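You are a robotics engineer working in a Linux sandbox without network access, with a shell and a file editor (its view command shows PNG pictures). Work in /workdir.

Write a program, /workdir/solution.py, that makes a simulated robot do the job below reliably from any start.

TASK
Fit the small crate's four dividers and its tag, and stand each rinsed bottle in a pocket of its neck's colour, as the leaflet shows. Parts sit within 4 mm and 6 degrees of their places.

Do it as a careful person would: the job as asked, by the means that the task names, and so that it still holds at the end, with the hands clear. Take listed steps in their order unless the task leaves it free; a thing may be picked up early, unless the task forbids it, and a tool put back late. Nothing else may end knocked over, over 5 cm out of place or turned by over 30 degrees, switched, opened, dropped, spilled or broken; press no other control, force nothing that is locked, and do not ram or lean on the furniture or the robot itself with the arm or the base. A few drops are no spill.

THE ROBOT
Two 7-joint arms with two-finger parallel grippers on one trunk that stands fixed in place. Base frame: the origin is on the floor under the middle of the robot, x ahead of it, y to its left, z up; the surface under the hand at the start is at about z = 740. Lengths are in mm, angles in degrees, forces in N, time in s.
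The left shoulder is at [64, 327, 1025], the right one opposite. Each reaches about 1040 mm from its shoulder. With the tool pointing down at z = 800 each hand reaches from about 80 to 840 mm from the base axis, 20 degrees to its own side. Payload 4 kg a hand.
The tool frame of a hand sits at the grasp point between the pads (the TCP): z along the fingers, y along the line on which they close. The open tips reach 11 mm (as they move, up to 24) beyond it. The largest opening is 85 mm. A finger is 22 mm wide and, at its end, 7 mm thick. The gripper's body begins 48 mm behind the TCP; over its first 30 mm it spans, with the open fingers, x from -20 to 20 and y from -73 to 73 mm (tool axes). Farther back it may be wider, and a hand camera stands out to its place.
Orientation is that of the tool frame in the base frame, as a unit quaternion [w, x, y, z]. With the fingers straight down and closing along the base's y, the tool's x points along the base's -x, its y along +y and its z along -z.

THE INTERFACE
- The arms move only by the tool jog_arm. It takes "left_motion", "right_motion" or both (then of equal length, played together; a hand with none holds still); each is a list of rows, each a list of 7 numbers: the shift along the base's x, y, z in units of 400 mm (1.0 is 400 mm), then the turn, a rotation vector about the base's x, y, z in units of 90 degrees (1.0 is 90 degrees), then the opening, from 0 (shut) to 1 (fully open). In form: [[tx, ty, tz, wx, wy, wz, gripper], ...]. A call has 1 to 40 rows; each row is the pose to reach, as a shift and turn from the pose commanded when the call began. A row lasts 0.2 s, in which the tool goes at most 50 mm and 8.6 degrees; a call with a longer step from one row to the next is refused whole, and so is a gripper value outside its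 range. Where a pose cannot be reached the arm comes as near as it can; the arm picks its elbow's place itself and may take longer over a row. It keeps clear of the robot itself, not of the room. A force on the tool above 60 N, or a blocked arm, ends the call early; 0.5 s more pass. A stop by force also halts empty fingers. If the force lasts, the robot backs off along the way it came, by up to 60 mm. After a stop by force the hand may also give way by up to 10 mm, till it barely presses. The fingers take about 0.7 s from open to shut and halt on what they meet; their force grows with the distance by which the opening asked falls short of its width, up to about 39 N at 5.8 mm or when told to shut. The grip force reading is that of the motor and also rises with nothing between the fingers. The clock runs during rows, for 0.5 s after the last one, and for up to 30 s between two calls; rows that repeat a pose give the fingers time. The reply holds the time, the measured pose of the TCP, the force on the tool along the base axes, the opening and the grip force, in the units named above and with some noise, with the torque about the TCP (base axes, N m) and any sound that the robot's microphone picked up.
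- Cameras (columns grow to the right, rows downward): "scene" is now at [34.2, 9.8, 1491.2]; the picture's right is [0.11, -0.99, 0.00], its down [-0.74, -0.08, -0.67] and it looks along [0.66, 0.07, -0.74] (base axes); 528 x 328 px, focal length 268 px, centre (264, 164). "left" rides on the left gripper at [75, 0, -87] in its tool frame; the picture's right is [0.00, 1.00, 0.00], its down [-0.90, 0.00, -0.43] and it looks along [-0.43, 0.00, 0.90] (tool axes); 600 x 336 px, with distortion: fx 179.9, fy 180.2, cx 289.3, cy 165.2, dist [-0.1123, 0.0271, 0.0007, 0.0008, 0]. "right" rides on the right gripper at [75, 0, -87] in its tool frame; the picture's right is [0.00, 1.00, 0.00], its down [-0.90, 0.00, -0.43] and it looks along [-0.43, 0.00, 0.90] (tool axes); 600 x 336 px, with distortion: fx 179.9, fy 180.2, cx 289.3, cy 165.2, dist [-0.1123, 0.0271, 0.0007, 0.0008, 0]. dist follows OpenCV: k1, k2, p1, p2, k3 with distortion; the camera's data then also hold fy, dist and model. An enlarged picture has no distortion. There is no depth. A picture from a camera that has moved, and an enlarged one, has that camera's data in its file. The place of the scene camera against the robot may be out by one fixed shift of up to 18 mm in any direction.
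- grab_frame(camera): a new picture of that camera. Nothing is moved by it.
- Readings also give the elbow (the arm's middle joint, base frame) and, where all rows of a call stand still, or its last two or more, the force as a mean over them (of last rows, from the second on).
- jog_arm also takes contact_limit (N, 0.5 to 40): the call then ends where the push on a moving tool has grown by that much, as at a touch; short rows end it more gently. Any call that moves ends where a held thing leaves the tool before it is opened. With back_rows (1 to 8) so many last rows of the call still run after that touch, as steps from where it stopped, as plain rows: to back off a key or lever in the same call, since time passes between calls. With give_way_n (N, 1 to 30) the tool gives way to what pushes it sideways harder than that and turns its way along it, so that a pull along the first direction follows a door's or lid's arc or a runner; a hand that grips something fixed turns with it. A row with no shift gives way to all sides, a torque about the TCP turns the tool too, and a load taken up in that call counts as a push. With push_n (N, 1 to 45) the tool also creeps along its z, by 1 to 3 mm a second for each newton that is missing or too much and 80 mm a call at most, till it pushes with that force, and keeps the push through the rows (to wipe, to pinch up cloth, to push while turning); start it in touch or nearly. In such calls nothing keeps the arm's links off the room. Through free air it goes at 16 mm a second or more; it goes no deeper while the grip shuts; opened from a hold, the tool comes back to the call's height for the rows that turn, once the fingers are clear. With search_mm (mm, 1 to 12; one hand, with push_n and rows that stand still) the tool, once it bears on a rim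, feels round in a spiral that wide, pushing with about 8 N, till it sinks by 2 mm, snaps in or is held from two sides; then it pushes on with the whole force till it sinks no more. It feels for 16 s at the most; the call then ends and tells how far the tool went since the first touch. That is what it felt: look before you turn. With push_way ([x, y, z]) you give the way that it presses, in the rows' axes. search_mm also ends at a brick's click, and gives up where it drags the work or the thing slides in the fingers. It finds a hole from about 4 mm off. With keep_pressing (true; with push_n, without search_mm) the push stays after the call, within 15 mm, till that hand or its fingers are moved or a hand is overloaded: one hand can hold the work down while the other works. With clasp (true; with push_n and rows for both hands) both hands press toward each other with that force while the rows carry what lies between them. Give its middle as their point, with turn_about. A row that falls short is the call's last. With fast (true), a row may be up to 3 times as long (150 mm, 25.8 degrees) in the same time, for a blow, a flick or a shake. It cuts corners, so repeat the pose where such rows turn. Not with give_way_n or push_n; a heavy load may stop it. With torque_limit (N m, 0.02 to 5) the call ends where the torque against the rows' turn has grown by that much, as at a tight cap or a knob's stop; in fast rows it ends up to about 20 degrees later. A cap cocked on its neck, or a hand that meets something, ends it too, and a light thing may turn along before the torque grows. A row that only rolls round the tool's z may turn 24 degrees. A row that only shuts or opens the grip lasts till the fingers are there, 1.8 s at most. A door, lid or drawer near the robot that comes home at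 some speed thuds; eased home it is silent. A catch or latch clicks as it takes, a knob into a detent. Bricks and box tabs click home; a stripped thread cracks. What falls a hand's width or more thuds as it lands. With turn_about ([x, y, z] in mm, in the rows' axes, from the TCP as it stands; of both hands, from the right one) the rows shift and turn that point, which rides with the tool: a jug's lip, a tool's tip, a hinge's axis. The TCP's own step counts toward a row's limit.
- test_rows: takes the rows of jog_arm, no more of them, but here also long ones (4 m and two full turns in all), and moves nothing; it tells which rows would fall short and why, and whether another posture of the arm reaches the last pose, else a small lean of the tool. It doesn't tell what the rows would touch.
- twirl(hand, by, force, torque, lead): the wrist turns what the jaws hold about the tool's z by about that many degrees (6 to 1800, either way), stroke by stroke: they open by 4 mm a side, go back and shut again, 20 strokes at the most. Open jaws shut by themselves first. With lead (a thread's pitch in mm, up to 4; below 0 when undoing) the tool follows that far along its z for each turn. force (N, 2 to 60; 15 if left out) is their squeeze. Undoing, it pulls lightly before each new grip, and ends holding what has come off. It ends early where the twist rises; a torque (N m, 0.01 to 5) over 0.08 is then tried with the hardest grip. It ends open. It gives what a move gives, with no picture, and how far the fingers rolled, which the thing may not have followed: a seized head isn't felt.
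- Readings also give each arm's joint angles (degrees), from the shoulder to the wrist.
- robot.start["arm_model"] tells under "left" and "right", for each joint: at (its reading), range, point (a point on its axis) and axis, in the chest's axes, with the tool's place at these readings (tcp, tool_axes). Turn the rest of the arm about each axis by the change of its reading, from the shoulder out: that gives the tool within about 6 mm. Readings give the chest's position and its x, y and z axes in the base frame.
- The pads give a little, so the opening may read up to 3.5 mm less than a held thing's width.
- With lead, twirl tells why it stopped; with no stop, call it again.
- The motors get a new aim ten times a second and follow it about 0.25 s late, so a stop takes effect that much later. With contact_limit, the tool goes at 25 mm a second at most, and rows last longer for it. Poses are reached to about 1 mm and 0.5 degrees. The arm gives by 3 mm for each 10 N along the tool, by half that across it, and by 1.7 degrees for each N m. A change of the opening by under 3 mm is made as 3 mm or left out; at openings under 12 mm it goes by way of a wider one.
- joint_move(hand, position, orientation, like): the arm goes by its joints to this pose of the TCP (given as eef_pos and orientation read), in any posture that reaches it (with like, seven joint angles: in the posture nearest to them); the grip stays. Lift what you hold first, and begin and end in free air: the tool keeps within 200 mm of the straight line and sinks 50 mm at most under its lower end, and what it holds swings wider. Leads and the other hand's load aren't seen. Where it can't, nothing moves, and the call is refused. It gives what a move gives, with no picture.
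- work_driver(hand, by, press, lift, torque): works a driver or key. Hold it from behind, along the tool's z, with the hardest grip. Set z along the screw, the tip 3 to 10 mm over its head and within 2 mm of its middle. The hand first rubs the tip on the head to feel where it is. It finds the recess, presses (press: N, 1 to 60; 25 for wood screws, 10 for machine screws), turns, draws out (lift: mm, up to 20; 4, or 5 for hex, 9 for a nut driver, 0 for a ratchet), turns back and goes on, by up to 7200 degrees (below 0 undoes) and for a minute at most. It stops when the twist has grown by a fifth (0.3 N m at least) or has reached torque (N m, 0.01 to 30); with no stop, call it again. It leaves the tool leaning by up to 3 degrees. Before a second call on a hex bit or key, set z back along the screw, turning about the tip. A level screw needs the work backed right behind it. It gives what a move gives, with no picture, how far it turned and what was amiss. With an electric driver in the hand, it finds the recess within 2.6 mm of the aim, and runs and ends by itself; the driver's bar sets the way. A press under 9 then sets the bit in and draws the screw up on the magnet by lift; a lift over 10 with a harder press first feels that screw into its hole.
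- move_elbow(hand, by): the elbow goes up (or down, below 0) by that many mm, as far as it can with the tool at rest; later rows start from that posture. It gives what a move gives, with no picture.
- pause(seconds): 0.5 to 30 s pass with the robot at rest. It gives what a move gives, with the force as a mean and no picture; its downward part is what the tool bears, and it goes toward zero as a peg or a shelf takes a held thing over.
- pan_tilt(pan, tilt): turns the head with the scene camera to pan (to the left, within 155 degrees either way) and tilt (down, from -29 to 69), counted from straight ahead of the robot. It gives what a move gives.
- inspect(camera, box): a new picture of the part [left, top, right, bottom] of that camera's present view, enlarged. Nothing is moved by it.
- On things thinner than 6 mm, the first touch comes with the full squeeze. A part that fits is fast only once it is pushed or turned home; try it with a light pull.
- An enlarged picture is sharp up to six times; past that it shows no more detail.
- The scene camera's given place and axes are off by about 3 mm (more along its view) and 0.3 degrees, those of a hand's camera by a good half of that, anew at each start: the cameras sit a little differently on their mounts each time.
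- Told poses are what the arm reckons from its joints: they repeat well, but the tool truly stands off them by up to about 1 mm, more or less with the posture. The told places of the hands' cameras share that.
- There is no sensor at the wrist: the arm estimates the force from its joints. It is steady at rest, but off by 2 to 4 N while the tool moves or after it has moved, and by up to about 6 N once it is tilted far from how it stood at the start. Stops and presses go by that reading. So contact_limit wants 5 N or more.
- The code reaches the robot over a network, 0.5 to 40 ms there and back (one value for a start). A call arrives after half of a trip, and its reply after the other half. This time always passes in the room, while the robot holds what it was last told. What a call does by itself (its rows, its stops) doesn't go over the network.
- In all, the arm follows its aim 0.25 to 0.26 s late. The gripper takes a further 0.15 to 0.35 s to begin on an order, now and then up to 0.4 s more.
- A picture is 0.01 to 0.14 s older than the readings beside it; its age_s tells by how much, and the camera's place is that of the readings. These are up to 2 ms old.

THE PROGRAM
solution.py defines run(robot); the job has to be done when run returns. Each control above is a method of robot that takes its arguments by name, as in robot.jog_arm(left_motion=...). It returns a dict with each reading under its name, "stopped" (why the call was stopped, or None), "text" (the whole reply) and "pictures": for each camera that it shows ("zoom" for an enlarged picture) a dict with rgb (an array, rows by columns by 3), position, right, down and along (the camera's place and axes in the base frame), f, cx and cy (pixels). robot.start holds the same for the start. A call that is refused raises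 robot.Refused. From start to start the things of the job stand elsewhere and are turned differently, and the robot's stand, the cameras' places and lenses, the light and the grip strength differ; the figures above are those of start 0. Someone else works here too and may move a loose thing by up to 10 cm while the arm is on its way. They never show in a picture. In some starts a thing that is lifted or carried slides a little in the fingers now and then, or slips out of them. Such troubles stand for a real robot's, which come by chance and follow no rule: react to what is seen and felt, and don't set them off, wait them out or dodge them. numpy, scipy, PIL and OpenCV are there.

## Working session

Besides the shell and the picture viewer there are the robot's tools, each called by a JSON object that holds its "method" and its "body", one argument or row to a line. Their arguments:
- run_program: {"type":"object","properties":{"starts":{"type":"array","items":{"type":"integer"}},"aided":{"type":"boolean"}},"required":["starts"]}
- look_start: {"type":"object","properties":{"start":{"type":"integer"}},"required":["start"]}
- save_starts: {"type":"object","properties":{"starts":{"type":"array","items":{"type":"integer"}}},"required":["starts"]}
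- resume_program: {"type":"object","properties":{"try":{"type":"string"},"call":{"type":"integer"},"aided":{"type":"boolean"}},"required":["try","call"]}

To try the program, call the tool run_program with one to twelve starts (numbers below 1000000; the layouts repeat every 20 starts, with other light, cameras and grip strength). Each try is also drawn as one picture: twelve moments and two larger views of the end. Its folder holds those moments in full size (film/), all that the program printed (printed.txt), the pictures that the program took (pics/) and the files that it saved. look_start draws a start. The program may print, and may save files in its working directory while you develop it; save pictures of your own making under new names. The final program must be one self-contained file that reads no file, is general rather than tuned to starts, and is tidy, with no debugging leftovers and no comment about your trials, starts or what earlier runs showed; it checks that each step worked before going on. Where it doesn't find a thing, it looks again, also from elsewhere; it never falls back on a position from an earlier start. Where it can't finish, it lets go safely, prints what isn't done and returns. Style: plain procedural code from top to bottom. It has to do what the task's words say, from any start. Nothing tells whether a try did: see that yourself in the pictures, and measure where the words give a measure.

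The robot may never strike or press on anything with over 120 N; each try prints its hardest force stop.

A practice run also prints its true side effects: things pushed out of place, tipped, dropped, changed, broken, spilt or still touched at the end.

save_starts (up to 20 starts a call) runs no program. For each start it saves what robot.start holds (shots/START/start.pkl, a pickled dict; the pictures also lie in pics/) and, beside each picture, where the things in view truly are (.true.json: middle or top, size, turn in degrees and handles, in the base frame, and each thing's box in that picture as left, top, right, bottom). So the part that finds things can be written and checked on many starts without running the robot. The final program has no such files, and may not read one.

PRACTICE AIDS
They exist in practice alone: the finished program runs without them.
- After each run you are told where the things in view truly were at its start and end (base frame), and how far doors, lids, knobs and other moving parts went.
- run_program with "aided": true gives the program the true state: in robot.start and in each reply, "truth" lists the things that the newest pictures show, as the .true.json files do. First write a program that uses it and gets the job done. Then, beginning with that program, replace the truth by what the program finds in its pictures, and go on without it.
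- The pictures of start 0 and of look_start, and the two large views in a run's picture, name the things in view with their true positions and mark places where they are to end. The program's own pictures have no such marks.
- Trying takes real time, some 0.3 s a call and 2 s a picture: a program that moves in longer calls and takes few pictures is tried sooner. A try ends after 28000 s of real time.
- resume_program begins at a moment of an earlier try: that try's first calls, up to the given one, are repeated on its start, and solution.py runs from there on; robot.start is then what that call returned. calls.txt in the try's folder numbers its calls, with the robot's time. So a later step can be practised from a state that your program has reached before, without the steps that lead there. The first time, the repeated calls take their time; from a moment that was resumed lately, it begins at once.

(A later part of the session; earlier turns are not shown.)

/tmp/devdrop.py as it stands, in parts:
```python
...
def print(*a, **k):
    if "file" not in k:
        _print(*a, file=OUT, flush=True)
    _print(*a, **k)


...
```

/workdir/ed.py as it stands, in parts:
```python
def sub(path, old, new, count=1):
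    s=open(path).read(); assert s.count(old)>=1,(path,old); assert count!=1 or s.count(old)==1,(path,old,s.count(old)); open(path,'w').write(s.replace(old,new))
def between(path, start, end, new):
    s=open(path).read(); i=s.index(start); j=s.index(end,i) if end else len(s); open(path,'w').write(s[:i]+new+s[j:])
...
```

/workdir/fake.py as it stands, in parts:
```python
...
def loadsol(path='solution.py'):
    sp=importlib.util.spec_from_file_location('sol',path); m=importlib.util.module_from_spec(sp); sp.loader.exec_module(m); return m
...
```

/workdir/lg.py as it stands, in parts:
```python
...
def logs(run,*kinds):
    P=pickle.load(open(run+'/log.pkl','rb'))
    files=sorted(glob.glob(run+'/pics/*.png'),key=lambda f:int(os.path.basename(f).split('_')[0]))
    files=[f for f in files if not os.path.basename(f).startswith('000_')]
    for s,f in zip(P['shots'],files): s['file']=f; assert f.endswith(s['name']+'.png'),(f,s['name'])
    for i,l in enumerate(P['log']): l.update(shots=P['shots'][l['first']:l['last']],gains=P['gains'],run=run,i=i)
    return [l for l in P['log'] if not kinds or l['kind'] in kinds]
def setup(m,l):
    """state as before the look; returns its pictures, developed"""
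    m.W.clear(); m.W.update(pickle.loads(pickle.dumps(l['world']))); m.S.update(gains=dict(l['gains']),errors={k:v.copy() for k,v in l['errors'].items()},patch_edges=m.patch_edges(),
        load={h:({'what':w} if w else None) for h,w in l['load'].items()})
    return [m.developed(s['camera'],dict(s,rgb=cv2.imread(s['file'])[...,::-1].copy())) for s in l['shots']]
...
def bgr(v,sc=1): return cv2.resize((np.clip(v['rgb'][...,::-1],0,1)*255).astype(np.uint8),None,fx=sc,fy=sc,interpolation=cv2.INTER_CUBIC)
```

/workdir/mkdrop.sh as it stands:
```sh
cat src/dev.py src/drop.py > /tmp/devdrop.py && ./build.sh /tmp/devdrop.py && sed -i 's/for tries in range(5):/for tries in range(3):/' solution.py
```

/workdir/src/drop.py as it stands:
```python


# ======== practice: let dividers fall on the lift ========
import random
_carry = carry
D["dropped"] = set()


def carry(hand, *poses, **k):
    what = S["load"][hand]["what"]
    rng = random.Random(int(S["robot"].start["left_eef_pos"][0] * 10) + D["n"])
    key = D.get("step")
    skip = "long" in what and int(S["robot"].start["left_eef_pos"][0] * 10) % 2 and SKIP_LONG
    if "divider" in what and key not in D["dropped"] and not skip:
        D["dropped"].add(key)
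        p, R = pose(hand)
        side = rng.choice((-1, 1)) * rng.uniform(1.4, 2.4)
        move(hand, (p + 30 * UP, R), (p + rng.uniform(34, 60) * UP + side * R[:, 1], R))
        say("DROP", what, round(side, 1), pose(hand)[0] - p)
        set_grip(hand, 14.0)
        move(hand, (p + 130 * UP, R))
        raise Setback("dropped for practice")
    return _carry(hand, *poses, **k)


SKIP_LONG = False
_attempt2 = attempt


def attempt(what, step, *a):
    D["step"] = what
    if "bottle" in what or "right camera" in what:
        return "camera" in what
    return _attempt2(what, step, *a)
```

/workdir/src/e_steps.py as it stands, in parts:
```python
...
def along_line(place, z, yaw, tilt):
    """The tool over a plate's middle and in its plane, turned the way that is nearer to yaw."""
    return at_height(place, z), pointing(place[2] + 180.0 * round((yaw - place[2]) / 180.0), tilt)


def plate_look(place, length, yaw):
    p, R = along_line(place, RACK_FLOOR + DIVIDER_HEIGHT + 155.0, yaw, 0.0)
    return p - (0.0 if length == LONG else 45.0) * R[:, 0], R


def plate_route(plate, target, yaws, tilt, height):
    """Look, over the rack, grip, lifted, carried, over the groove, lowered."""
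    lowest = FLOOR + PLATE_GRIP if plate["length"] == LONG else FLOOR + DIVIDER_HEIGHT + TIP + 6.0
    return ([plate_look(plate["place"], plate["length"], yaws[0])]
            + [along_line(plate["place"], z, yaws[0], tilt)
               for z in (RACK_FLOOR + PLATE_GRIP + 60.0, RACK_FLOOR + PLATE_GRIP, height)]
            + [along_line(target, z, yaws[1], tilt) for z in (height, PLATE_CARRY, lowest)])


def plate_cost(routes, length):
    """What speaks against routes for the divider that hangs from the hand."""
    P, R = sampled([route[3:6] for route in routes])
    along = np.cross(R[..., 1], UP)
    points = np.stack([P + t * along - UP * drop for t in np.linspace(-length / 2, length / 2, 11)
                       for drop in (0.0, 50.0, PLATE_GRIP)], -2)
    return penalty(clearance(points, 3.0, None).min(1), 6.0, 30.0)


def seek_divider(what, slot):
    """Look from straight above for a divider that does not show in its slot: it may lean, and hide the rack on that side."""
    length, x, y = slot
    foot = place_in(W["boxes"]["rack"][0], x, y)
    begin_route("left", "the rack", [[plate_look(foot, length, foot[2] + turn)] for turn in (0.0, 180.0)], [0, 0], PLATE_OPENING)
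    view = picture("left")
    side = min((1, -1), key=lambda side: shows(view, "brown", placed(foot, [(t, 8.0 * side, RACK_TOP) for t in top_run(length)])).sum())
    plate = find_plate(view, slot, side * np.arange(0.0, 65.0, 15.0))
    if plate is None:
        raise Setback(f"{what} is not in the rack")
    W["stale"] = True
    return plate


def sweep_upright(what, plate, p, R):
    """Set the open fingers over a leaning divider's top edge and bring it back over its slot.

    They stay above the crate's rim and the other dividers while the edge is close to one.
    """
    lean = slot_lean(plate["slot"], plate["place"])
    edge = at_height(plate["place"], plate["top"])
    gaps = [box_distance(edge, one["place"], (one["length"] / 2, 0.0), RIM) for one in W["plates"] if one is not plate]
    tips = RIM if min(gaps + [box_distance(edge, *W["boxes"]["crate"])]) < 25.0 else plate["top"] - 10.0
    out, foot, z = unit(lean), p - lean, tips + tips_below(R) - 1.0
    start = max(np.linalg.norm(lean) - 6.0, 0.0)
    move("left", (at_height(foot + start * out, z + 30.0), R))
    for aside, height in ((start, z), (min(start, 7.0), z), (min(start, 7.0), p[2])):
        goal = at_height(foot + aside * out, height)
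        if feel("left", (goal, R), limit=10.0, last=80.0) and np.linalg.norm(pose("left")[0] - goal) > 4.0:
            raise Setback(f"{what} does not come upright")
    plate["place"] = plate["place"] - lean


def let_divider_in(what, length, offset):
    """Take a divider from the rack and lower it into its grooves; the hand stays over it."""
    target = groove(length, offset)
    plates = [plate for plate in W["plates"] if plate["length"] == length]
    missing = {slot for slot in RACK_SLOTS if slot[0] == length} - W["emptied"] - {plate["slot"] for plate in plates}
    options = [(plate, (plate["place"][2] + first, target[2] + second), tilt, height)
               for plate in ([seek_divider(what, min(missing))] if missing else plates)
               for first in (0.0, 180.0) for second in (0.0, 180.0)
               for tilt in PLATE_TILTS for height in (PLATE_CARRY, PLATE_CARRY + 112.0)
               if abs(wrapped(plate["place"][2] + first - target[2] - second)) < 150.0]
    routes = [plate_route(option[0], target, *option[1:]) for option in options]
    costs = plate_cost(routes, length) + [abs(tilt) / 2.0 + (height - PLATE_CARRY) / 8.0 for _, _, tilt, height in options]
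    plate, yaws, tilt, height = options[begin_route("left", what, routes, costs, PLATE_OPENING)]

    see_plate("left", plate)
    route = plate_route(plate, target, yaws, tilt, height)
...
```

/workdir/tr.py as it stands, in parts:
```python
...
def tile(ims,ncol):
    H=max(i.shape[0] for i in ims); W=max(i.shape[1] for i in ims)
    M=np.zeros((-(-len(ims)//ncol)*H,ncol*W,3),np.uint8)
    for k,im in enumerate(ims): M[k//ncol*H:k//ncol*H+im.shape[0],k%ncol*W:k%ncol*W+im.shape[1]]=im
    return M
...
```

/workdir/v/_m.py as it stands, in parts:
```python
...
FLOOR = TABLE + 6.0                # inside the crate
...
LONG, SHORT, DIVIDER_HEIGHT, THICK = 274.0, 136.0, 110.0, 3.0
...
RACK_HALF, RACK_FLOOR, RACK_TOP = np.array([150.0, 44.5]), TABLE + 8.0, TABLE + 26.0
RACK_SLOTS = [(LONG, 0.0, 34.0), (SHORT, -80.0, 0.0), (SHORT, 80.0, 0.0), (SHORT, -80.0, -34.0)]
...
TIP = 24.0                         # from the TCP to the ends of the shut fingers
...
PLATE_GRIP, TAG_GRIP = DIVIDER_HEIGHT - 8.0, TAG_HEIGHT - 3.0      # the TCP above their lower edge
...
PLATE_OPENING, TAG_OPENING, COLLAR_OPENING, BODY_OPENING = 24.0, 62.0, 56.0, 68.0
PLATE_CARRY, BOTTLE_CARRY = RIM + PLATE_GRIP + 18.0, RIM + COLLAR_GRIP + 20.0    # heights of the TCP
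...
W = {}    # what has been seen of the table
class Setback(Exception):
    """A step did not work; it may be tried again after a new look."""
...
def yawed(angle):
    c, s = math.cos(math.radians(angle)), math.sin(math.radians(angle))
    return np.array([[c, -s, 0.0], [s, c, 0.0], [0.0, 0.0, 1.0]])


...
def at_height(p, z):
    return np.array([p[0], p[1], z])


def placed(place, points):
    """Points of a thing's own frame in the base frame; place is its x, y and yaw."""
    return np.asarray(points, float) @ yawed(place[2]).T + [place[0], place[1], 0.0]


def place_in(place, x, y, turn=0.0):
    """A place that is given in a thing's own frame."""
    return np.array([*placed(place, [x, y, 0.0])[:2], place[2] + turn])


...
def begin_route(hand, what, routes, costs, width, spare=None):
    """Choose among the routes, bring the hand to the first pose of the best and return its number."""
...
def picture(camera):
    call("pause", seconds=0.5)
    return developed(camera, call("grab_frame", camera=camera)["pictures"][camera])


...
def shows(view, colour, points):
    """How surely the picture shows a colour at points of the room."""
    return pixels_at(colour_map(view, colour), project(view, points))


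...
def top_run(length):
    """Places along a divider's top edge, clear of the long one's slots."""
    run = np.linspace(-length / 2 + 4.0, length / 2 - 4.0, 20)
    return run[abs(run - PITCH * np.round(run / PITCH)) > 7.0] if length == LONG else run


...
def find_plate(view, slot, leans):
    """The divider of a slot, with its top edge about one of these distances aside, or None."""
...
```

```bash
cd /workdir; export OMP_NUM_THREADS=1; grep -n "PLATE\|LEAN\|DROP\|Setback\|SURVEY\|=====" runs/017_start162/log.txt | cut -c1-150; sed -n 132,150p runs/017_start162/log.txt | cut -c1-170; cat > t_sd3.py <<'E'
from lg import *
m=loadsol()
ims=[]
for l in logs('runs/017_start162','see_plate'):
    vs=setup(m,l); rack=m.W['boxes']['rack'][0]
    print(l['i'],l['n'],l['args'][1]['slot'],(m.at_height(l['args'][1]['place']-rack,0))@m.yawed(rack[2]))
    for t in l['truth']:
        if 'divider' in t['name']:
            print('    ',t['name'],(np.array(t['centre'])-m.at_height(rack,0))@m.yawed(rack[2]),t['yaw']-rack[2],t.get('tilt'))
    if 185<l['n']<240: ims+=[bgr(v) for v in vs]
cv2.imwrite('v/sd.png',tile(ims,3))
E
python3 t_sd3.py
```

```text
4:===== the left camera t 17.4 cpu 1
5:SURVEY crate [591.8 150.8 -91.6] [ 4.8 -3.2  0.4] plates 4 tag [ 345.    24.5 -103. ] scene [0.  7.  8.3] bottles 8 puS[-4.6 -5.6  0. ] orS[-3.8 -4.
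13:===== the long divider t 43.9 cpu 5
14:SURVEY crate [594.4 155.2 -91.8] [ 0.3 -0.8  0.2] plates 4 tag [ 347.5   30.5 -103. ] scene [-5.   4.9 13.4] bottles 8 orS[-1.9 -1.6  0. ] puS[-2. 
19:PLATE [ 0.3 -0.5 -0.3] 0.50 0.50 [0.1 0.2 0.1 0.1]
26:DROP the long divider -1.8 [ 1.8 -0.4 40.5]
29:Setback with the long divider: dropped for practice
34:SURVEY crate [594.4 155.2 -91.8] [ 0.3 -0.8  0.2] plates 3 tag [ 347.5   30.5 -103. ] scene [-5.   4.9 13.4] bottles 8 orS[-1.9 -1.6  0. ] puS[-2. 
42:PLATE [ -0.1 -18.2  -0.3] 0.50 0.44 [0.3 1.2 0.1 4.5]
43:LEAN (274.0, 0.0, 34.0) [-35.3   6.9  -0. ] top 864.5
68:===== short divider 1 t 128.9 cpu 14
71:SURVEY crate [594.6 155.1 -91.9] [ 0.5 -0.5  0.1] plates 3 tag [ 347.5   30.5 -103. ] scene [-5.   4.9 13.4] bottles 8 orS[-1.9 -1.6  0. ] puS[-2. 
76:PLATE [ 0.3 -5.3 -0.3] 0.56 0.56 [0.1 0.2 0.1 0.6]
77:LEAN (136.0, 80.0, 0.0) [-10.1   2.   -0. ] top 857.7
87:DROP a short divider 2.0 [-1.9  0.4 57.1]
90:Setback with short divider 1: dropped for practice
94:SURVEY crate [594.6 155.1 -91.9] [ 0.5 -0.5  0.1] plates 3 tag [ 349.    30.5 -103. ] scene [-5.   4.9 13.4] bottles 8 orS[-1.8 -1.6  0. ] puS[-2. 
98:PLATE [-0.3  4.2 -0.3] 0.55 0.55 [0.1 0.2 0.1 0.6]
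99:LEAN (136.0, 80.0, 0.0) [ 7.4 -1.4  0. ] top 857.8
122:===== short divider 2 t 215.4 cpu 22
128:PLATE [-0.4 -0.5 -0.2] 0.56 0.56 [0.1 0.2 0.1 0.1]
132:Setback with short divider 2: something is in the way of a short divider
135:SURVEY crate [594.2 155.4 -91.9] [ 0.1 -1.   0.1] plates 2 tag [ 347.5   29.5 -103. ] scene [-5.   4.9 13.4] bottles 8 orS[-1.9 -1.5  0. ] puS[-2.
139:PLATE [ 1.  -5.5 -0.1] 0.56 0.56 [0.1 0.2 0.1 0.6]
140:LEAN (136.0, -80.0, 0.0) [-10.    1.9  -0. ] top 854.7
150:DROP a short divider -1.9 [ 1.9 -0.4 41.9]
153:Setback with short divider 2: dropped for practice
165:SURVEY crate [594.2 155.4 -91.9] [ 0.1 -1.   0.1] plates 1 tag [ 347.5   29.5 -103. ] scene [-5.   4.9 13.4] bottles 8 orS[-1.9 -1.6  0. ] puS[-1.
174:PLATE [ 1.  -0.4 -0.1] 0.56 0.56 [0.1 0.2 0.1 0.6]
175:LEAN (136.0, -80.0, 0.0) [-37.8   7.4  -0. ] top 861.6
198:===== short divider 3 t 348.5 cpu 40
201:SURVEY crate [595.2 155.2 -91.9] [0.3 0.1 0.1] plates 1 tag [ 347.5   29.5 -103. ] scene [-5.   4.9 13.4] bottles 8 orS[-1.8 -1.6  0. ] puS[-2.  -
206:PLATE [ 0.3 -6.1 -0.1] 0.56 0.56 [0.1 0.2 0.1 0.6]
207:LEAN (136.0, -80.0, -34.0) [-10.1   2.   -0. ] top 854.9
217:DROP a short divider -2.2 [ 2.2 -0.4 39.1]
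220:Setback with short divider 3: dropped for practice
225:SURVEY crate [595.2 155.2 -91.9] [0.3 0.1 0.1] plates 0 tag [ 348.5   30.  -103. ] scene [-5.   4.9 13.4] bottles 8 orS[-1.9 -1.6  0. ] puS[-2.  -
229:Setback with short divider 3: a short divider is not in the rack
239:SURVEY crate [595.2 155.2 -91.9] [0.3 0.1 0.1] plates 0 tag [ 348.5   30.  -103. ] scene [-5.   4.9 13.4] bottles 8 piS[-0.3  0.7  0. ] puS[-2.  -
244:Setback with short divider 3: a short divider is not in the rack
Setback with short divider 2: something is in the way of a short divider
  #197 t=231.1 jog l p=[377.0, 186.8, 1042.2] F=[0.0, 0.2, -0.3] M=[-0.11, 0.12, -0.09] o=24.0 q=[24, 6, 0, 101, 0, 73, 77]  
  #198 t=235.7 joi l p=[419.2, 328.6, 1301.5] F=[1.5, 2.3, -1.3] M=[-0.39, 0.22, 0.05] o=24.0 q=[2, -8, 2, 72, 0, 90, 0]  
SURVEY crate [594.2 155.4 -91.9] [ 0.1 -1.   0.1] plates 2 tag [ 347.5   29.5 -103. ] scene [-5.   4.9 13.4] bottles 8 orS[-1.9 -1.5  0. ] puS[-2.  -2.6  0. ] piS[-2.3 -1
CHOOSE left 80 -> 0 cost 4.5 prior 0.0 [-31.   18.  -62.5  96.2  16.4  75.9  67. ]
  #211 t=245.6 joi l p=[410.4, 223.7, 1042.2] F=[1.1, 0.1, 1.8] M=[0.05, 0.25, -0.04] o=24.0 q=[-30, 17, -60, 96, 16, 76, 68]  
  #212 t=246.8 jog l p=[410.4, 223.6, 1013.1] F=[1.7, 1.1, 0.6] M=[-0.16, 0.34, 0.13] o=24.0 q=[-28, 19, -59, 100, 17, 71, 66]  
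PLATE [ 1.  -5.5 -0.1] 0.56 0.56 [0.1 0.2 0.1 0.6]
LEAN (136.0, -80.0, 0.0) [-10.    1.9  -0. ] top 854.7
  #217 t=249.5 jog l p=[402.2, 180.8, 910.0] F=[-0.1, 2.1, 1.8] M=[-0.28, 0.13, 0.03] o=24.0 q=[-14, 28, -52, 110, 27, 55, 51]  
  #218 t=250.6 jog l p=[408.6, 180.4, 897.3] F=[-1.8, 3.1, 1.1] M=[-0.43, -0.32, -0.04] o=24.0 q=[-12, 30, -50, 110, 28, 53, 50]  
  #219 t=253.5 jog l p=[408.6, 179.9, 867.5] F=[0.4, 1.1, 2.4] M=[-0.15, 0.11, 0.01] o=24.0 q=[-11, 33, -48, 113, 32, 49, 46] lim 
  #220 t=254.3 jog l p=[408.8, 180.1, 867.7] F=[0.4, 1.1, 2.4] M=[-0.15, 0.11, 0.01] o=24.0 q=[-11, 33, -48, 113, 32, 49, 46] lim 
  #221 t=256.4 jog l p=[407.9, 179.9, 849.6] F=[-0.7, 1.9, 2.7] M=[-0.19, -0.04, 0.02] o=24.0 q=[-9, 34, -46, 114, 34, 46, 44] lim 
  #222 t=257.1 jog l p=[412.7, 179.0, 850.0] F=[-2.3, 2.1, 1.1] M=[-0.35, -0.31, 0.01] o=24.0 q=[-9, 35, -46, 113, 34, 47, 44] lim 
  #223 t=258.6 jog l p=[412.6, 179.1, 849.9] F=[-2.8, 2.2, 1.1] M=[-0.37, -0.28, -0.02] o=2.7 q=[-9, 35, -46, 113, 34, 47, 44]  
  #224 t=259.8 jog l p=[412.3, 179.6, 880.1] F=[0.8, -0.2, -1.0] M=[0.06, 0.29, -0.1] o=2.7 q=[-11, 32, -49, 111, 31, 51, 48]  
  #225 t=260.9 jog l p=[414.7, 178.2, 892.4] F=[1.5, 2.6, -2.6] M=[-0.46, 0.22, -0.09] o=2.7 q=[-12, 31, -50, 110, 29, 53, 49]  
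DROP a short divider -1.9 [ 1.9 -0.4 41.9]
3 47 (274.0, 0.0, 34.0) [ 1.36 32.23  0.  ]
     long divider [ -0.41  33.54 803.  ] 0.0 0
     short divider [-80.41  -0.35 803.  ] 0.0 0
     short divider [ 79.62  -0.82 803.  ] 0.0 0
     short divider [-79.81 -34.87 803.  ] 0.0 0
     divider rack [  0.19  -0.98 753.  ] 0.0 0
6 81 (274.0, 0.0, 34.0) [ 8.83 -9.28  0.  ]
     long divider [ -0.11  16.28 813.  ] 0.0 19
     short divider [-80.63  -4.47 803.  ] 0.0 5
     short divider [ 79.4   -4.94 803.  ] 0.0 5
     short divider [-79.81 -34.87 803.  ] 0.0 0
     divider rack [  0.19  -0.98 753.  ] 0.0 0
11 126 (136.0, 80.0, 0.0) [ 80.14 -11.18   0.  ]
     long divider [-90.98 185.04 801.  ] 9.0 0
     short divider [-80.63  -4.47 803.  ] 0.0 5
     short divider [ 79.4   -4.94 803.  ] 0.0 5
     short divider [-79.81 -34.87 803.  ] 0.0 0
     divider rack [  0.19  -0.98 753.  ] 0.0 0
13 158 (136.0, 80.0, 0.0) [79.65  7.06  0.  ]
     long divider [-90.98 185.04 801.  ] 9.0 0
     short divider [-80.63  -4.47 803.  ] 0.0 5
     short divider [ 79.84   3.29 803.  ] 0.0 5
     short divider [-79.81 -34.87 803.  ] 0.0 0
     divider rack [  0.19  -0.98 753.  ] 0.0 0
17 189 (136.0, -80.0, -34.0) [-77.66 -35.58   0.  ]
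     long divider [-90.98 185.04 801.  ] 9.0 0
     short divider [-80.63  -4.47 803.  ] 0.0 5
     short divider [-159.09  173.84  801.  ] 279.0 0
     short divider [-79.81 -34.87 803.  ] 0.0 0
     divider rack [  0.   0. 753.] 0.0 0
19 212 (136.0, -80.0, 0.0) [-78.88 -10.99   0.  ]
     long divider [-91.96 184.85 801.  ] 9.0 0
     short divider [-81.61  -4.66 803.  ] 0.0 5
     short divider [-160.07  173.65  801.  ] 279.0 0
     short divider [-80.79 -35.06 803.  ] 0.0 0
     divider rack [ -0.98  -0.19 753.  ] 0.0 0
22 277 (136.0, -80.0, 0.0) [-81.34 -38.13   0.  ]
     long divider [-91.96 184.85 801.  ] 9.0 0
     short divider [-80.9  -18.78 813.  ] 0.0 20
     short divider [-160.07  173.65  801.  ] 279.0 0
     short divider [-81.2 -38.2 803. ] 0.0 5
     divider rack [ -0.98  -0.19 753.  ] 0.0 0
27 321 (136.0, -80.0, -34.0) [-77.9 -44.8   0. ]
     long divider [-91.77 183.87 801.  ] 9.0 0
     short divider [-91.77 183.87 801.  ] 99.0 0
     short divider [-159.88  172.67  801.  ] 279.0 0
     short divider [-81.2 -38.2 803. ] 0.0 5
     divider rack [ -0.98  -0.19 753.  ] 0.0 0
```

View /workdir/v/sd.png

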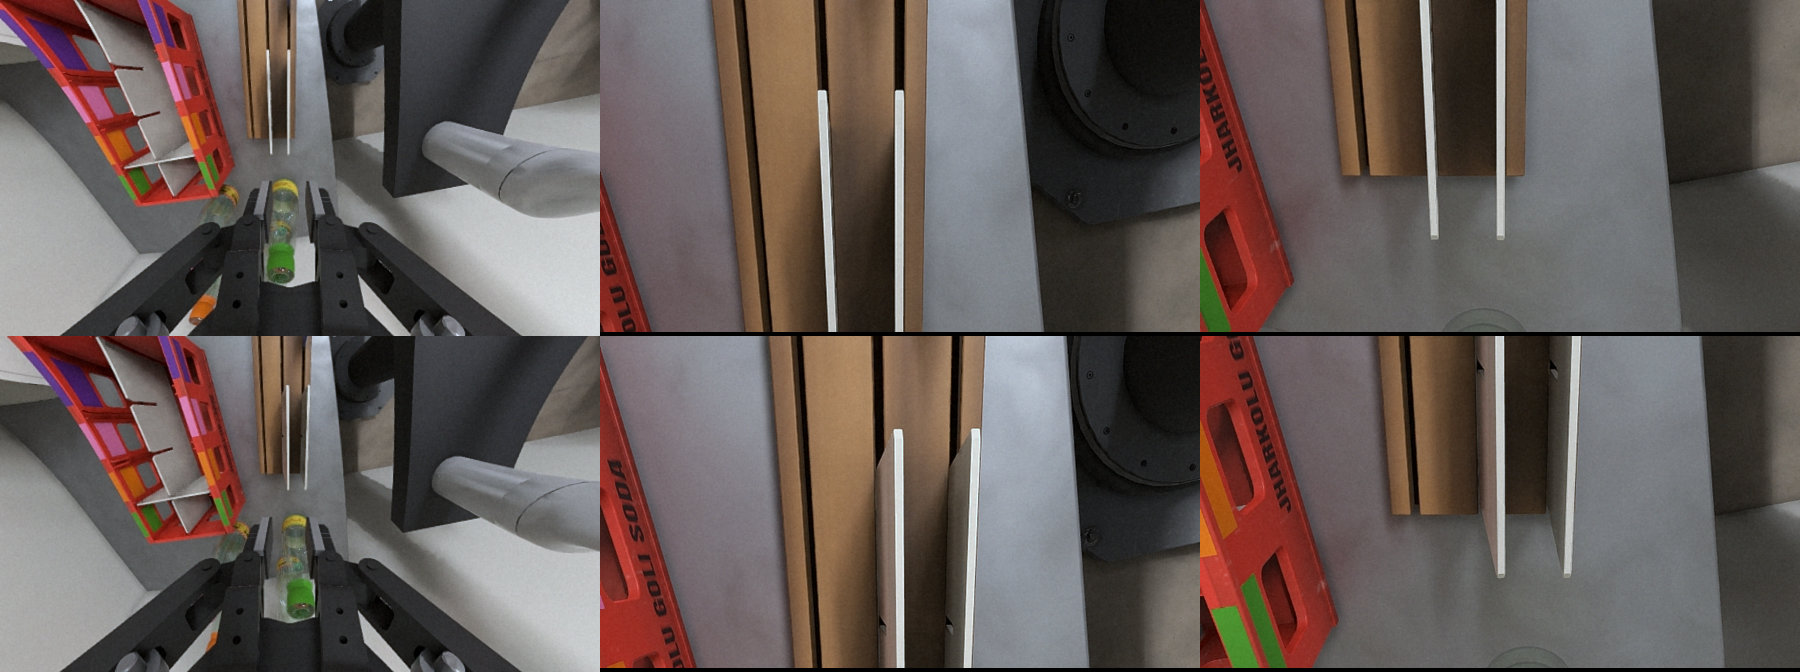

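```bash
cd /workdir; cat ed.py; cp -r src src_bak7; python3 - <<'E'
from ed import *
between(E,"def plate_route(","def plate_cost(",'''def plate_route(plate, target, yaws, tilt, height):
    """Look, over the rack, grip, lifted, carried, over the groove, lowered."""
    lowest = FLOOR + PLATE_GRIP if plate["length"] == LONG else FLOOR + DIVIDER_HEIGHT + TIP + 6.0
    return ([plate_look(plate.get("best_seen", plate["place"]), plate["length"], yaws[0])]
            + [along_line(plate["place"], z, yaws[0], tilt)
               for z in (RACK_FLOOR + PLATE_GRIP + 60.0, RACK_FLOOR + PLATE_GRIP, height)]
            + [along_line(target, z, yaws[1], tilt) for z in (height, PLATE_CARRY, lowest)])


''')
between(E,"def seek_divider(","def sweep_upright(",'''def view_of_rack(place, length):
    looks = [[plate_look(place, length, place[2] + turn)] for turn in (0.0, 180.0)]
    begin_route("left", "the rack", looks, [0.0, 0.0], PLATE_OPENING)
    return picture("left")


def seek_divider(what, slot):
    """Look for a divider that does not show in its slot: from above, and then along its face.

    It may lean; it then hides the rack on that side.
    """
    W["stale"] = True
    (length, x, y), rack = slot, W["boxes"]["rack"][0]
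    view = view_of_rack(place_in(rack, x, y), length)
    side = min((1, -1), key=lambda side: shows(
        view, "brown", placed(rack, [(x + t, y + 8.0 * side, RACK_TOP) for t in top_run(length)])).sum())
    leans, aside = side * np.arange(0.0, 65.0, 15.0), place_in(rack, x, y + 125.0 * side)
    plate = find_plate(view, slot, leans)
    if plate is not None:
        return plate
    plate = find_plate(view_of_rack(aside, length), slot, leans)
    if plate is None:
        raise Setback(f"{what} is not in the rack")
    return dict(plate, best_seen=aside)


''')
sub(E,'''    missing = {slot for slot in RACK_SLOTS if slot[0] == length} - W["emptied"] - {plate["slot"] for plate in plates}
    options = [(plate, (plate["place"][2] + first, target[2] + second), tilt, height)
               for plate in ([seek_divider(what, min(missing))] if missing else plates)
''','''    missing = {slot for slot in RACK_SLOTS if slot[0] == length} - W["emptied"] - {plate["slot"] for plate in plates}
    astray = [seek_divider(what, min(missing))] if missing else [plate for plate in plates if plate["leans"]]
    options = [(plate, (plate["place"][2] + first, target[2] + second), tilt, height) for plate in astray or plates
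''')
E
sed -n '/^def plate_route/,/^def fit_divider/p' src/e_steps.py
```

```text
def sub(path, old, new, count=1):
    s=open(path).read(); assert s.count(old)>=1,(path,old); assert count!=1 or s.count(old)==1,(path,old,s.count(old)); open(path,'w').write(s.replace(old,new))
def between(path, start, end, new):
    s=open(path).read(); i=s.index(start); j=s.index(end,i) if end else len(s); open(path,'w').write(s[:i]+new+s[j:])
A,B,C,E,D='src/a_base.py','src/b_plan.py','src/c_see.py','src/e_steps.py','src/dev.py'
def plate_route(plate, target, yaws, tilt, height):
    """Look, over the rack, grip, lifted, carried, over the groove, lowered."""
    lowest = FLOOR + PLATE_GRIP if plate["length"] == LONG else FLOOR + DIVIDER_HEIGHT + TIP + 6.0
    return ([plate_look(plate.get("best_seen", plate["place"]), plate["length"], yaws[0])]
            + [along_line(plate["place"], z, yaws[0], tilt)
               for z in (RACK_FLOOR + PLATE_GRIP + 60.0, RACK_FLOOR + PLATE_GRIP, height)]
            + [along_line(target, z, yaws[1], tilt) for z in (height, PLATE_CARRY, lowest)])


def plate_cost(routes, length):
    """What speaks against routes for the divider that hangs from the hand."""
    P, R = sampled([route[3:6] for route in routes])
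    along = np.cross(R[..., 1], UP)
    points = np.stack([P + t * along - UP * drop for t in np.linspace(-length / 2, length / 2, 11)
                       for drop in (0.0, 50.0, PLATE_GRIP)], -2)
    return penalty(clearance(points, 3.0, None).min(1), 6.0, 30.0)


def view_of_rack(place, length):
    looks = [[plate_look(place, length, place[2] + turn)] for turn in (0.0, 180.0)]
    begin_route("left", "the rack", looks, [0.0, 0.0], PLATE_OPENING)
    return picture("left")


def seek_divider(what, slot):
    """Look for a divider that does not show in its slot: from above, and then along its face.

    It may lean; it then hides the rack on that side.
    """
    W["stale"] = True
    (length, x, y), rack = slot, W["boxes"]["rack"][0]
    view = view_of_rack(place_in(rack, x, y), length)
    side = min((1, -1), key=lambda side: shows(
        view, "brown", placed(rack, [(x + t, y + 8.0 * side, RACK_TOP) for t in top_run(length)])).sum())
    leans, aside = side * np.arange(0.0, 65.0, 15.0), place_in(rack, x, y + 125.0 * side)
    plate = find_plate(view, slot, leans)
    if plate is not None:
        return plate
    plate = find_plate(view_of_rack(aside, length), slot, leans)
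    if plate is None:
        raise Setback(f"{what} is not in the rack")
    return dict(plate, best_seen=aside)


def sweep_upright(what, plate, p, R):
    """Set the open fingers over a leaning divider's top edge and bring it back over its slot.

    They stay above the crate's rim and the other dividers while the edge is close to one.
    """
    lean = slot_lean(plate["slot"], plate["place"])
    edge = at_height(plate["place"], plate["top"])
    gaps = [box_distance(edge, one["place"], (one["length"] / 2, 0.0), RIM) for one in W["plates"] if one is not plate]
    tips = RIM if min(gaps + [box_distance(edge, *W["boxes"]["crate"])]) < 25.0 else plate["top"] - 10.0
    out, foot, z = unit(lean), p - lean, tips + tips_below(R) - 1.0
    start = max(np.linalg.norm(lean) - 6.0, 0.0)
    move("left", (at_height(foot + start * out, z + 30.0), R))
    for aside, height in ((start, z), (min(start, 7.0), z), (min(start, 7.0), p[2])):
        goal = at_height(foot + aside * out, height)
        if feel("left", (goal, R), limit=10.0, last=80.0) and np.linalg.norm(pose("left")[0] - goal) > 4.0:
            raise Setback(f"{what} does not come upright")
    plate["place"] = plate["place"] - lean


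def let_divider_in(what, length, offset):
    """Take a divider from the rack and lower it into its grooves; the hand stays over it."""
    target = groove(length, offset)
    plates = [plate for plate in W["plates"] if plate["length"] == length]
    missing = {slot for slot in RACK_SLOTS if slot[0] == length} - W["emptied"] - {plate["slot"] for plate in plates}
    astray = [seek_divider(what, min(missing))] if missing else [plate for plate in plates if plate["leans"]]
    options = [(plate, (plate["place"][2] + first, target[2] + second), tilt, height) for plate in astray or plates
               for first in (0.0, 180.0) for second in (0.0, 180.0)
               for tilt in PLATE_TILTS for height in (PLATE_CARRY, PLATE_CARRY + 112.0)
               if abs(wrapped(plate["place"][2] + first - target[2] - second)) < 150.0]
    routes = [plate_route(option[0], target, *option[1:]) for option in options]
    costs = plate_cost(routes, length) + [abs(tilt) / 2.0 + (height - PLATE_CARRY) / 8.0 for _, _, tilt, height in options]
    plate, yaws, tilt, height = options[begin_route("left", what, routes, costs, PLATE_OPENING)]

    see_plate("left", plate)
    route = plate_route(plate, target, yaws, tilt, height)
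    move("left", route[1])
    if plate["leans"]:
        sweep_upright(what, plate, *route[2])
        route = plate_route(plate, target, yaws, tilt, height)
    take("left", what, route[2], THICK - 0.3)
    carry("left", *route[3:6])

    see_crate("left")
    target = groove(length, offset)
    entry = along_line(target, PLATE_CARRY, yaws[1], tilt)
    nudges = np.array(NUDGES) @ yawed(target[2]).T
    lower_in("left", entry, entry[0][2] - route[6][0][2] + (3.0 if length == LONG else 0.0), 22.0, nudges)
    W["let_in"].add((length, offset))
    W["emptied"].add(plate["slot"])
    W["plates"] = [one for one in W["plates"] if one is not plate]
    set_rack(W["boxes"]["rack"][0])
    release("left", UP * (FLOOR + DIVIDER_HEIGHT + TIP + 25.0 - pose("left")[0][2]))


def fit_divider(length, offset):
```

```bash
cd /workdir; sed -i 's/range(3)/range(4)/' mkdrop.sh; sh mkdrop.sh
```

```text
(no output)
```

{"method": "run_program", "body": {
  "starts": [164,166,177,162],
  "aided": true
}}

```text
start 164: the program ran to its end; ended at 378 s after 350 calls; force stops 0; side effects: none; picture: runs/018_start164/film.png
truly, at the start (base frame, mm): small crate middle [528.0, 128.0, 800.0], turned -90.0 degrees; long divider middle [411.0, 159.0, 803.0], turned -88.0 degrees; short divider middle [373.0, 237.0, 803.0], turned -88.0 degrees; short divider middle [380.0, 77.0, 803.0], turned -88.0 degrees; short divider middle [339.0, 236.0, 803.0], turned -88.0 degrees; crate tag middle [346.0, 76.0, 785.0], turned -88.0 degrees; green-necked bottle middle [458.0, -219.0, 772.0], turned 91.0 degrees; green-necked bottle middle [465.0, 379.0, 854.0], turned -164.0 degrees; orange-necked bottle middle [461.0, -371.0, 772.0], turned -89.0 degrees; orange-necked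 bottle middle [648.0, 339.0, 854.0], turned -2.0 degrees; pink-necked bottle middle [465.0, -143.0, 772.0], turned 91.0 degrees; pink-necked bottle middle [598.0, 467.0, 854.0], turned 132.0 degrees; purple-necked bottle middle [468.0, -295.0, 772.0], turned 91.0 degrees; purple-necked bottle middle [307.0, 382.0, 854.0], turned -97.0 degrees; small tub middle [463.0, -257.0, 775.0], turned -89.0 degrees; leaflet middle [771.0, -183.0, 873.0], turned -92.0 degrees
truly, at the end (base frame, mm): small crate middle [529.0, 126.0, 800.0], turned -90.0 degrees; long divider middle [529.0, 130.0, 801.0], turned -90.0 degrees; short divider middle [410.0, 240.0, 802.0], turned -90.0 degrees; short divider middle [529.0, 199.0, 801.0], turned 0.0 degrees; short divider middle [339.0, 236.0, 803.0], turned -88.0 degrees; crate tag middle [343.0, 76.0, 785.0], turned -88.0 degrees; green-necked bottle middle [458.0, -219.0, 772.0], turned 91.0 degrees; green-necked bottle middle [465.0, 379.0, 854.0], turned -164.0 degrees; orange-necked bottle middle [461.0, -371.0, 772.0], turned -89.0 degrees; orange-necked bottle middle [648.0, 339.0, 854.0], turned -2.0 degrees; pink-necked bottle middle [465.0, -143.0, 772.0], turned 91.0 degrees; pink-necked bottle middle [598.0, 467.0, 854.0], turned 132.0 degrees; purple-necked bottle middle [468.0, -295.0, 772.0], turned 91.0 degrees; purple-necked bottle middle [307.0, 382.0, 854.0], turned -97.0 degrees
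Setback with the long divider: dropped for practice
Setback with short divider 1: dropped for practice
Setback with short divider 2: dropped for practice
Setback with short divider 2: a short divider is not in the rack
Setback with short divider 2: a short divider is not in the rack
Setback with short divider 2: a short divider is not in the rack
Not done: short divider 2, short divider 3, green bottle 1, green bottle 2, orange bottle 1, orange bottle 2, pink bottle 1, pink bottle 2, purple bottle 1, purple bottle 2, the tag

start 166: the program ran to its end; ended at 197 s after 208 calls; force stops 0; side effects: none; picture: runs/018_start166/film.png
truly, at the start (base frame, mm): small crate middle [547.0, 58.0, 800.0], turned -87.0 degrees; long divider middle [420.0, 77.0, 803.0], turned -92.0 degrees; short divider middle [389.0, 158.0, 803.0], turned -92.0 degrees; short divider middle [384.0, -2.0, 803.0], turned -92.0 degrees; short divider middle [355.0, 159.0, 803.0], turned -92.0 degrees; crate tag middle [350.0, -1.0, 785.0], turned -92.0 degrees; green-necked bottle middle [500.0, -277.0, 772.0], turned 87.0 degrees; green-necked bottle middle [780.0, 279.0, 854.0], turned -21.0 degrees; orange-necked bottle middle [492.0, -429.0, 772.0], turned -93.0 degrees; orange-necked bottle middle [463.0, 424.0, 854.0], turned 42.0 degrees; pink-necked bottle middle [512.0, -201.0, 772.0], turned 87.0 degrees; pink-necked bottle middle [463.0, 316.0, 854.0], turned -39.0 degrees; purple-necked bottle middle [504.0, -353.0, 772.0], turned 87.0 degrees; purple-necked bottle middle [593.0, 297.0, 854.0], turned -77.0 degrees; small tub middle [502.0, -315.0, 775.0], turned -93.0 degrees; divider rack middle [386.0, 78.0, 753.0], turned -92.0 degrees
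truly, at the end (base frame, mm): small crate middle [547.0, 58.0, 800.0], turned -87.0 degrees; long divider middle [438.0, 77.0, 817.0], turned -90.0 degrees; short divider middle [389.0, 158.0, 803.0], turned -92.0 degrees; short divider middle [384.0, -2.0, 803.0], turned -92.0 degrees; short divider middle [355.0, 159.0, 803.0], turned -92.0 degrees; crate tag middle [350.0, -1.0, 785.0], turned -92.0 degrees; green-necked bottle middle [500.0, -277.0, 772.0], turned 87.0 degrees; green-necked bottle middle [780.0, 279.0, 854.0], turned -21.0 degrees; orange-necked bottle middle [492.0, -429.0, 772.0], turned -93.0 degrees; orange-necked bottle middle [463.0, 424.0, 854.0], turned 42.0 degrees; pink-necked bottle middle [512.0, -201.0, 772.0], turned 87.0 degrees; pink-necked bottle middle [463.0, 316.0, 854.0], turned -39.0 degrees; purple-necked bottle middle [504.0, -353.0, 772.0], turned 87.0 degrees; purple-necked bottle middle [593.0, 297.0, 854.0], turned -77.0 degrees
Setback with the long divider: dropped for practice
Setback with the long divider: the divider is not where it was
Setback with the long divider: the divider is not where it was
Setback with the long divider: the divider is not where it was
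Not done: the long divider, short divider 1, short divider 2, short divider 3, green bottle 1, green bottle 2, orange bottle 1, orange bottle 2, pink bottle 1, pink bottle 2, purple bottle 1, purple bottle 2, the tag

start 177: the program ran to its end; ended at 365 s after 308 calls; force stops 0; side effects: none; picture: runs/018_start177/film.png
truly, at the start (base frame, mm): small crate middle [559.0, 43.0, 800.0], turned -100.0 degrees; long divider middle [397.0, 69.0, 803.0], turned -89.0 degrees; short divider middle [362.0, 149.0, 803.0], turned -89.0 degrees; short divider middle [364.0, -11.0, 803.0], turned -89.0 degrees; short divider middle [328.0, 148.0, 803.0], turned -89.0 degrees; crate tag middle [330.0, -12.0, 785.0], turned -89.0 degrees; green-necked bottle middle [444.0, -292.0, 772.0], turned 86.0 degrees; green-necked bottle middle [489.0, 282.0, 854.0], turned -117.0 degrees; orange-necked bottle middle [434.0, -443.0, 772.0], turned -94.0 degrees; orange-necked bottle middle [335.0, 304.0, 854.0], turned 41.0 degrees; pink-necked bottle middle [457.0, -216.0, 772.0], turned 86.0 degrees; pink-necked bottle middle [480.0, 434.0, 854.0], turned -2.0 degrees; purple-necked bottle middle [447.0, -368.0, 772.0], turned 86.0 degrees; purple-necked bottle middle [330.0, 397.0, 854.0], turned 96.0 degrees; small tub middle [446.0, -330.0, 775.0], turned -94.0 degrees; divider rack middle [363.0, 69.0, 753.0], turned -89.0 degrees
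truly, at the end (base frame, mm): small crate middle [559.0, 43.0, 800.0], turned -100.0 degrees; long divider middle [559.0, 47.0, 801.0], turned -100.0 degrees; short divider middle [559.0, 48.0, 801.0], turned -10.0 degrees; short divider middle [571.0, 116.0, 801.0], turned 170.0 degrees; short divider middle [547.0, -20.0, 801.0], turned -10.0 degrees; crate tag middle [332.0, -12.0, 785.0], turned -90.0 degrees; green-necked bottle middle [444.0, -292.0, 772.0], turned 86.0 degrees; green-necked bottle middle [489.0, 282.0, 854.0], turned -117.0 degrees; orange-necked bottle middle [434.0, -443.0, 772.0], turned -94.0 degrees; orange-necked bottle middle [335.0, 304.0, 854.0], turned 41.0 degrees; pink-necked bottle middle [457.0, -216.0, 772.0], turned 86.0 degrees; pink-necked bottle middle [480.0, 434.0, 854.0], turned -2.0 degrees; purple-necked bottle middle [447.0, -368.0, 772.0], turned 86.0 degrees; purple-necked bottle middle [330.0, 397.0, 854.0], turned 96.0 degrees
Setback with the long divider: dropped for practice
Setback with short divider 1: dropped for practice
Setback with short divider 2: dropped for practice
Setback with short divider 3: dropped for practice
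Not done: green bottle 1, green bottle 2, orange bottle 1, orange bottle 2, pink bottle 1, pink bottle 2, purple bottle 1, purple bottle 2, the tag

start 162: the program ran to its end; ended at 538 s after 503 calls; force stops 0; side effects: none; picture: runs/018_start162/film.png
truly, at the start (base frame, mm): small crate middle [595.0, 151.0, 800.0], turned -92.0 degrees; long divider middle [430.0, 95.0, 803.0], turned -101.0 degrees; short divider middle [412.0, 180.0, 803.0], turned -101.0 degrees; short divider middle [381.0, 23.0, 803.0], turned -101.0 degrees; short divider middle [378.0, 186.0, 803.0], turned -101.0 degrees; crate tag middle [347.0, 29.0, 785.0], turned -101.0 degrees; green-necked bottle middle [564.0, -252.0, 772.0], turned 87.0 degrees; green-necked bottle middle [424.0, 366.0, 854.0], turned 123.0 degrees; orange-necked bottle middle [558.0, -403.0, 772.0], turned -93.0 degrees; orange-necked bottle middle [590.0, 477.0, 854.0], turned -168.0 degrees; pink-necked bottle middle [576.0, -176.0, 772.0], turned 87.0 degrees; pink-necked bottle middle [553.0, 354.0, 854.0], turned -106.0 degrees; purple-necked bottle middle [569.0, -328.0, 772.0], turned 87.0 degrees; purple-necked bottle middle [459.0, 470.0, 854.0], turned -68.0 degrees; divider rack middle [396.0, 101.0, 753.0], turned -101.0 degrees; small tub middle [567.0, -290.0, 775.0], turned -93.0 degrees
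truly, at the end (base frame, mm): small crate middle [595.0, 151.0, 800.0], turned -92.0 degrees; long divider middle [595.0, 154.0, 801.0], turned -92.0 degrees; short divider middle [595.0, 155.0, 801.0], turned -2.0 degrees; short divider middle [598.0, 224.0, 801.0], turned -2.0 degrees; short divider middle [433.0, 176.0, 767.0], turned -101.0 degrees; crate tag middle [345.0, 30.0, 785.0], turned -101.0 degrees; green-necked bottle middle [564.0, -252.0, 772.0], turned 87.0 degrees; green-necked bottle middle [424.0, 366.0, 854.0], turned 123.0 degrees; orange-necked bottle middle [558.0, -403.0, 772.0], turned -93.0 degrees; orange-necked bottle middle [590.0, 477.0, 854.0], turned -168.0 degrees; pink-necked bottle middle [576.0, -176.0, 772.0], turned 87.0 degrees; pink-necked bottle middle [553.0, 354.0, 854.0], turned -106.0 degrees; purple-necked bottle middle [569.0, -328.0, 772.0], turned 87.0 degrees; purple-necked bottle middle [459.0, 470.0, 854.0], turned -68.0 degrees
Setback with the long divider: dropped for practice
Setback with short divider 1: dropped for practice
Setback with short divider 2: dropped for practice
Setback with short divider 2: stopped in row 6 (left hand): the held thing left the tool; the commanded pose is now the measured one
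Setback with short divider 3: dropped for practice
Setback with short divider 3: a short divider is not in the rack
Setback with short divider 3: a short divider is not in the rack
Setback with short divider 3: a short divider is not in the rack
Not done: short divider 3, green bottle 1, green bottle 2, orange bottle 1, orange bottle 2, pink bottle 1, pink bottle 2, purple bottle 1, purple bottle 2, the tag
```

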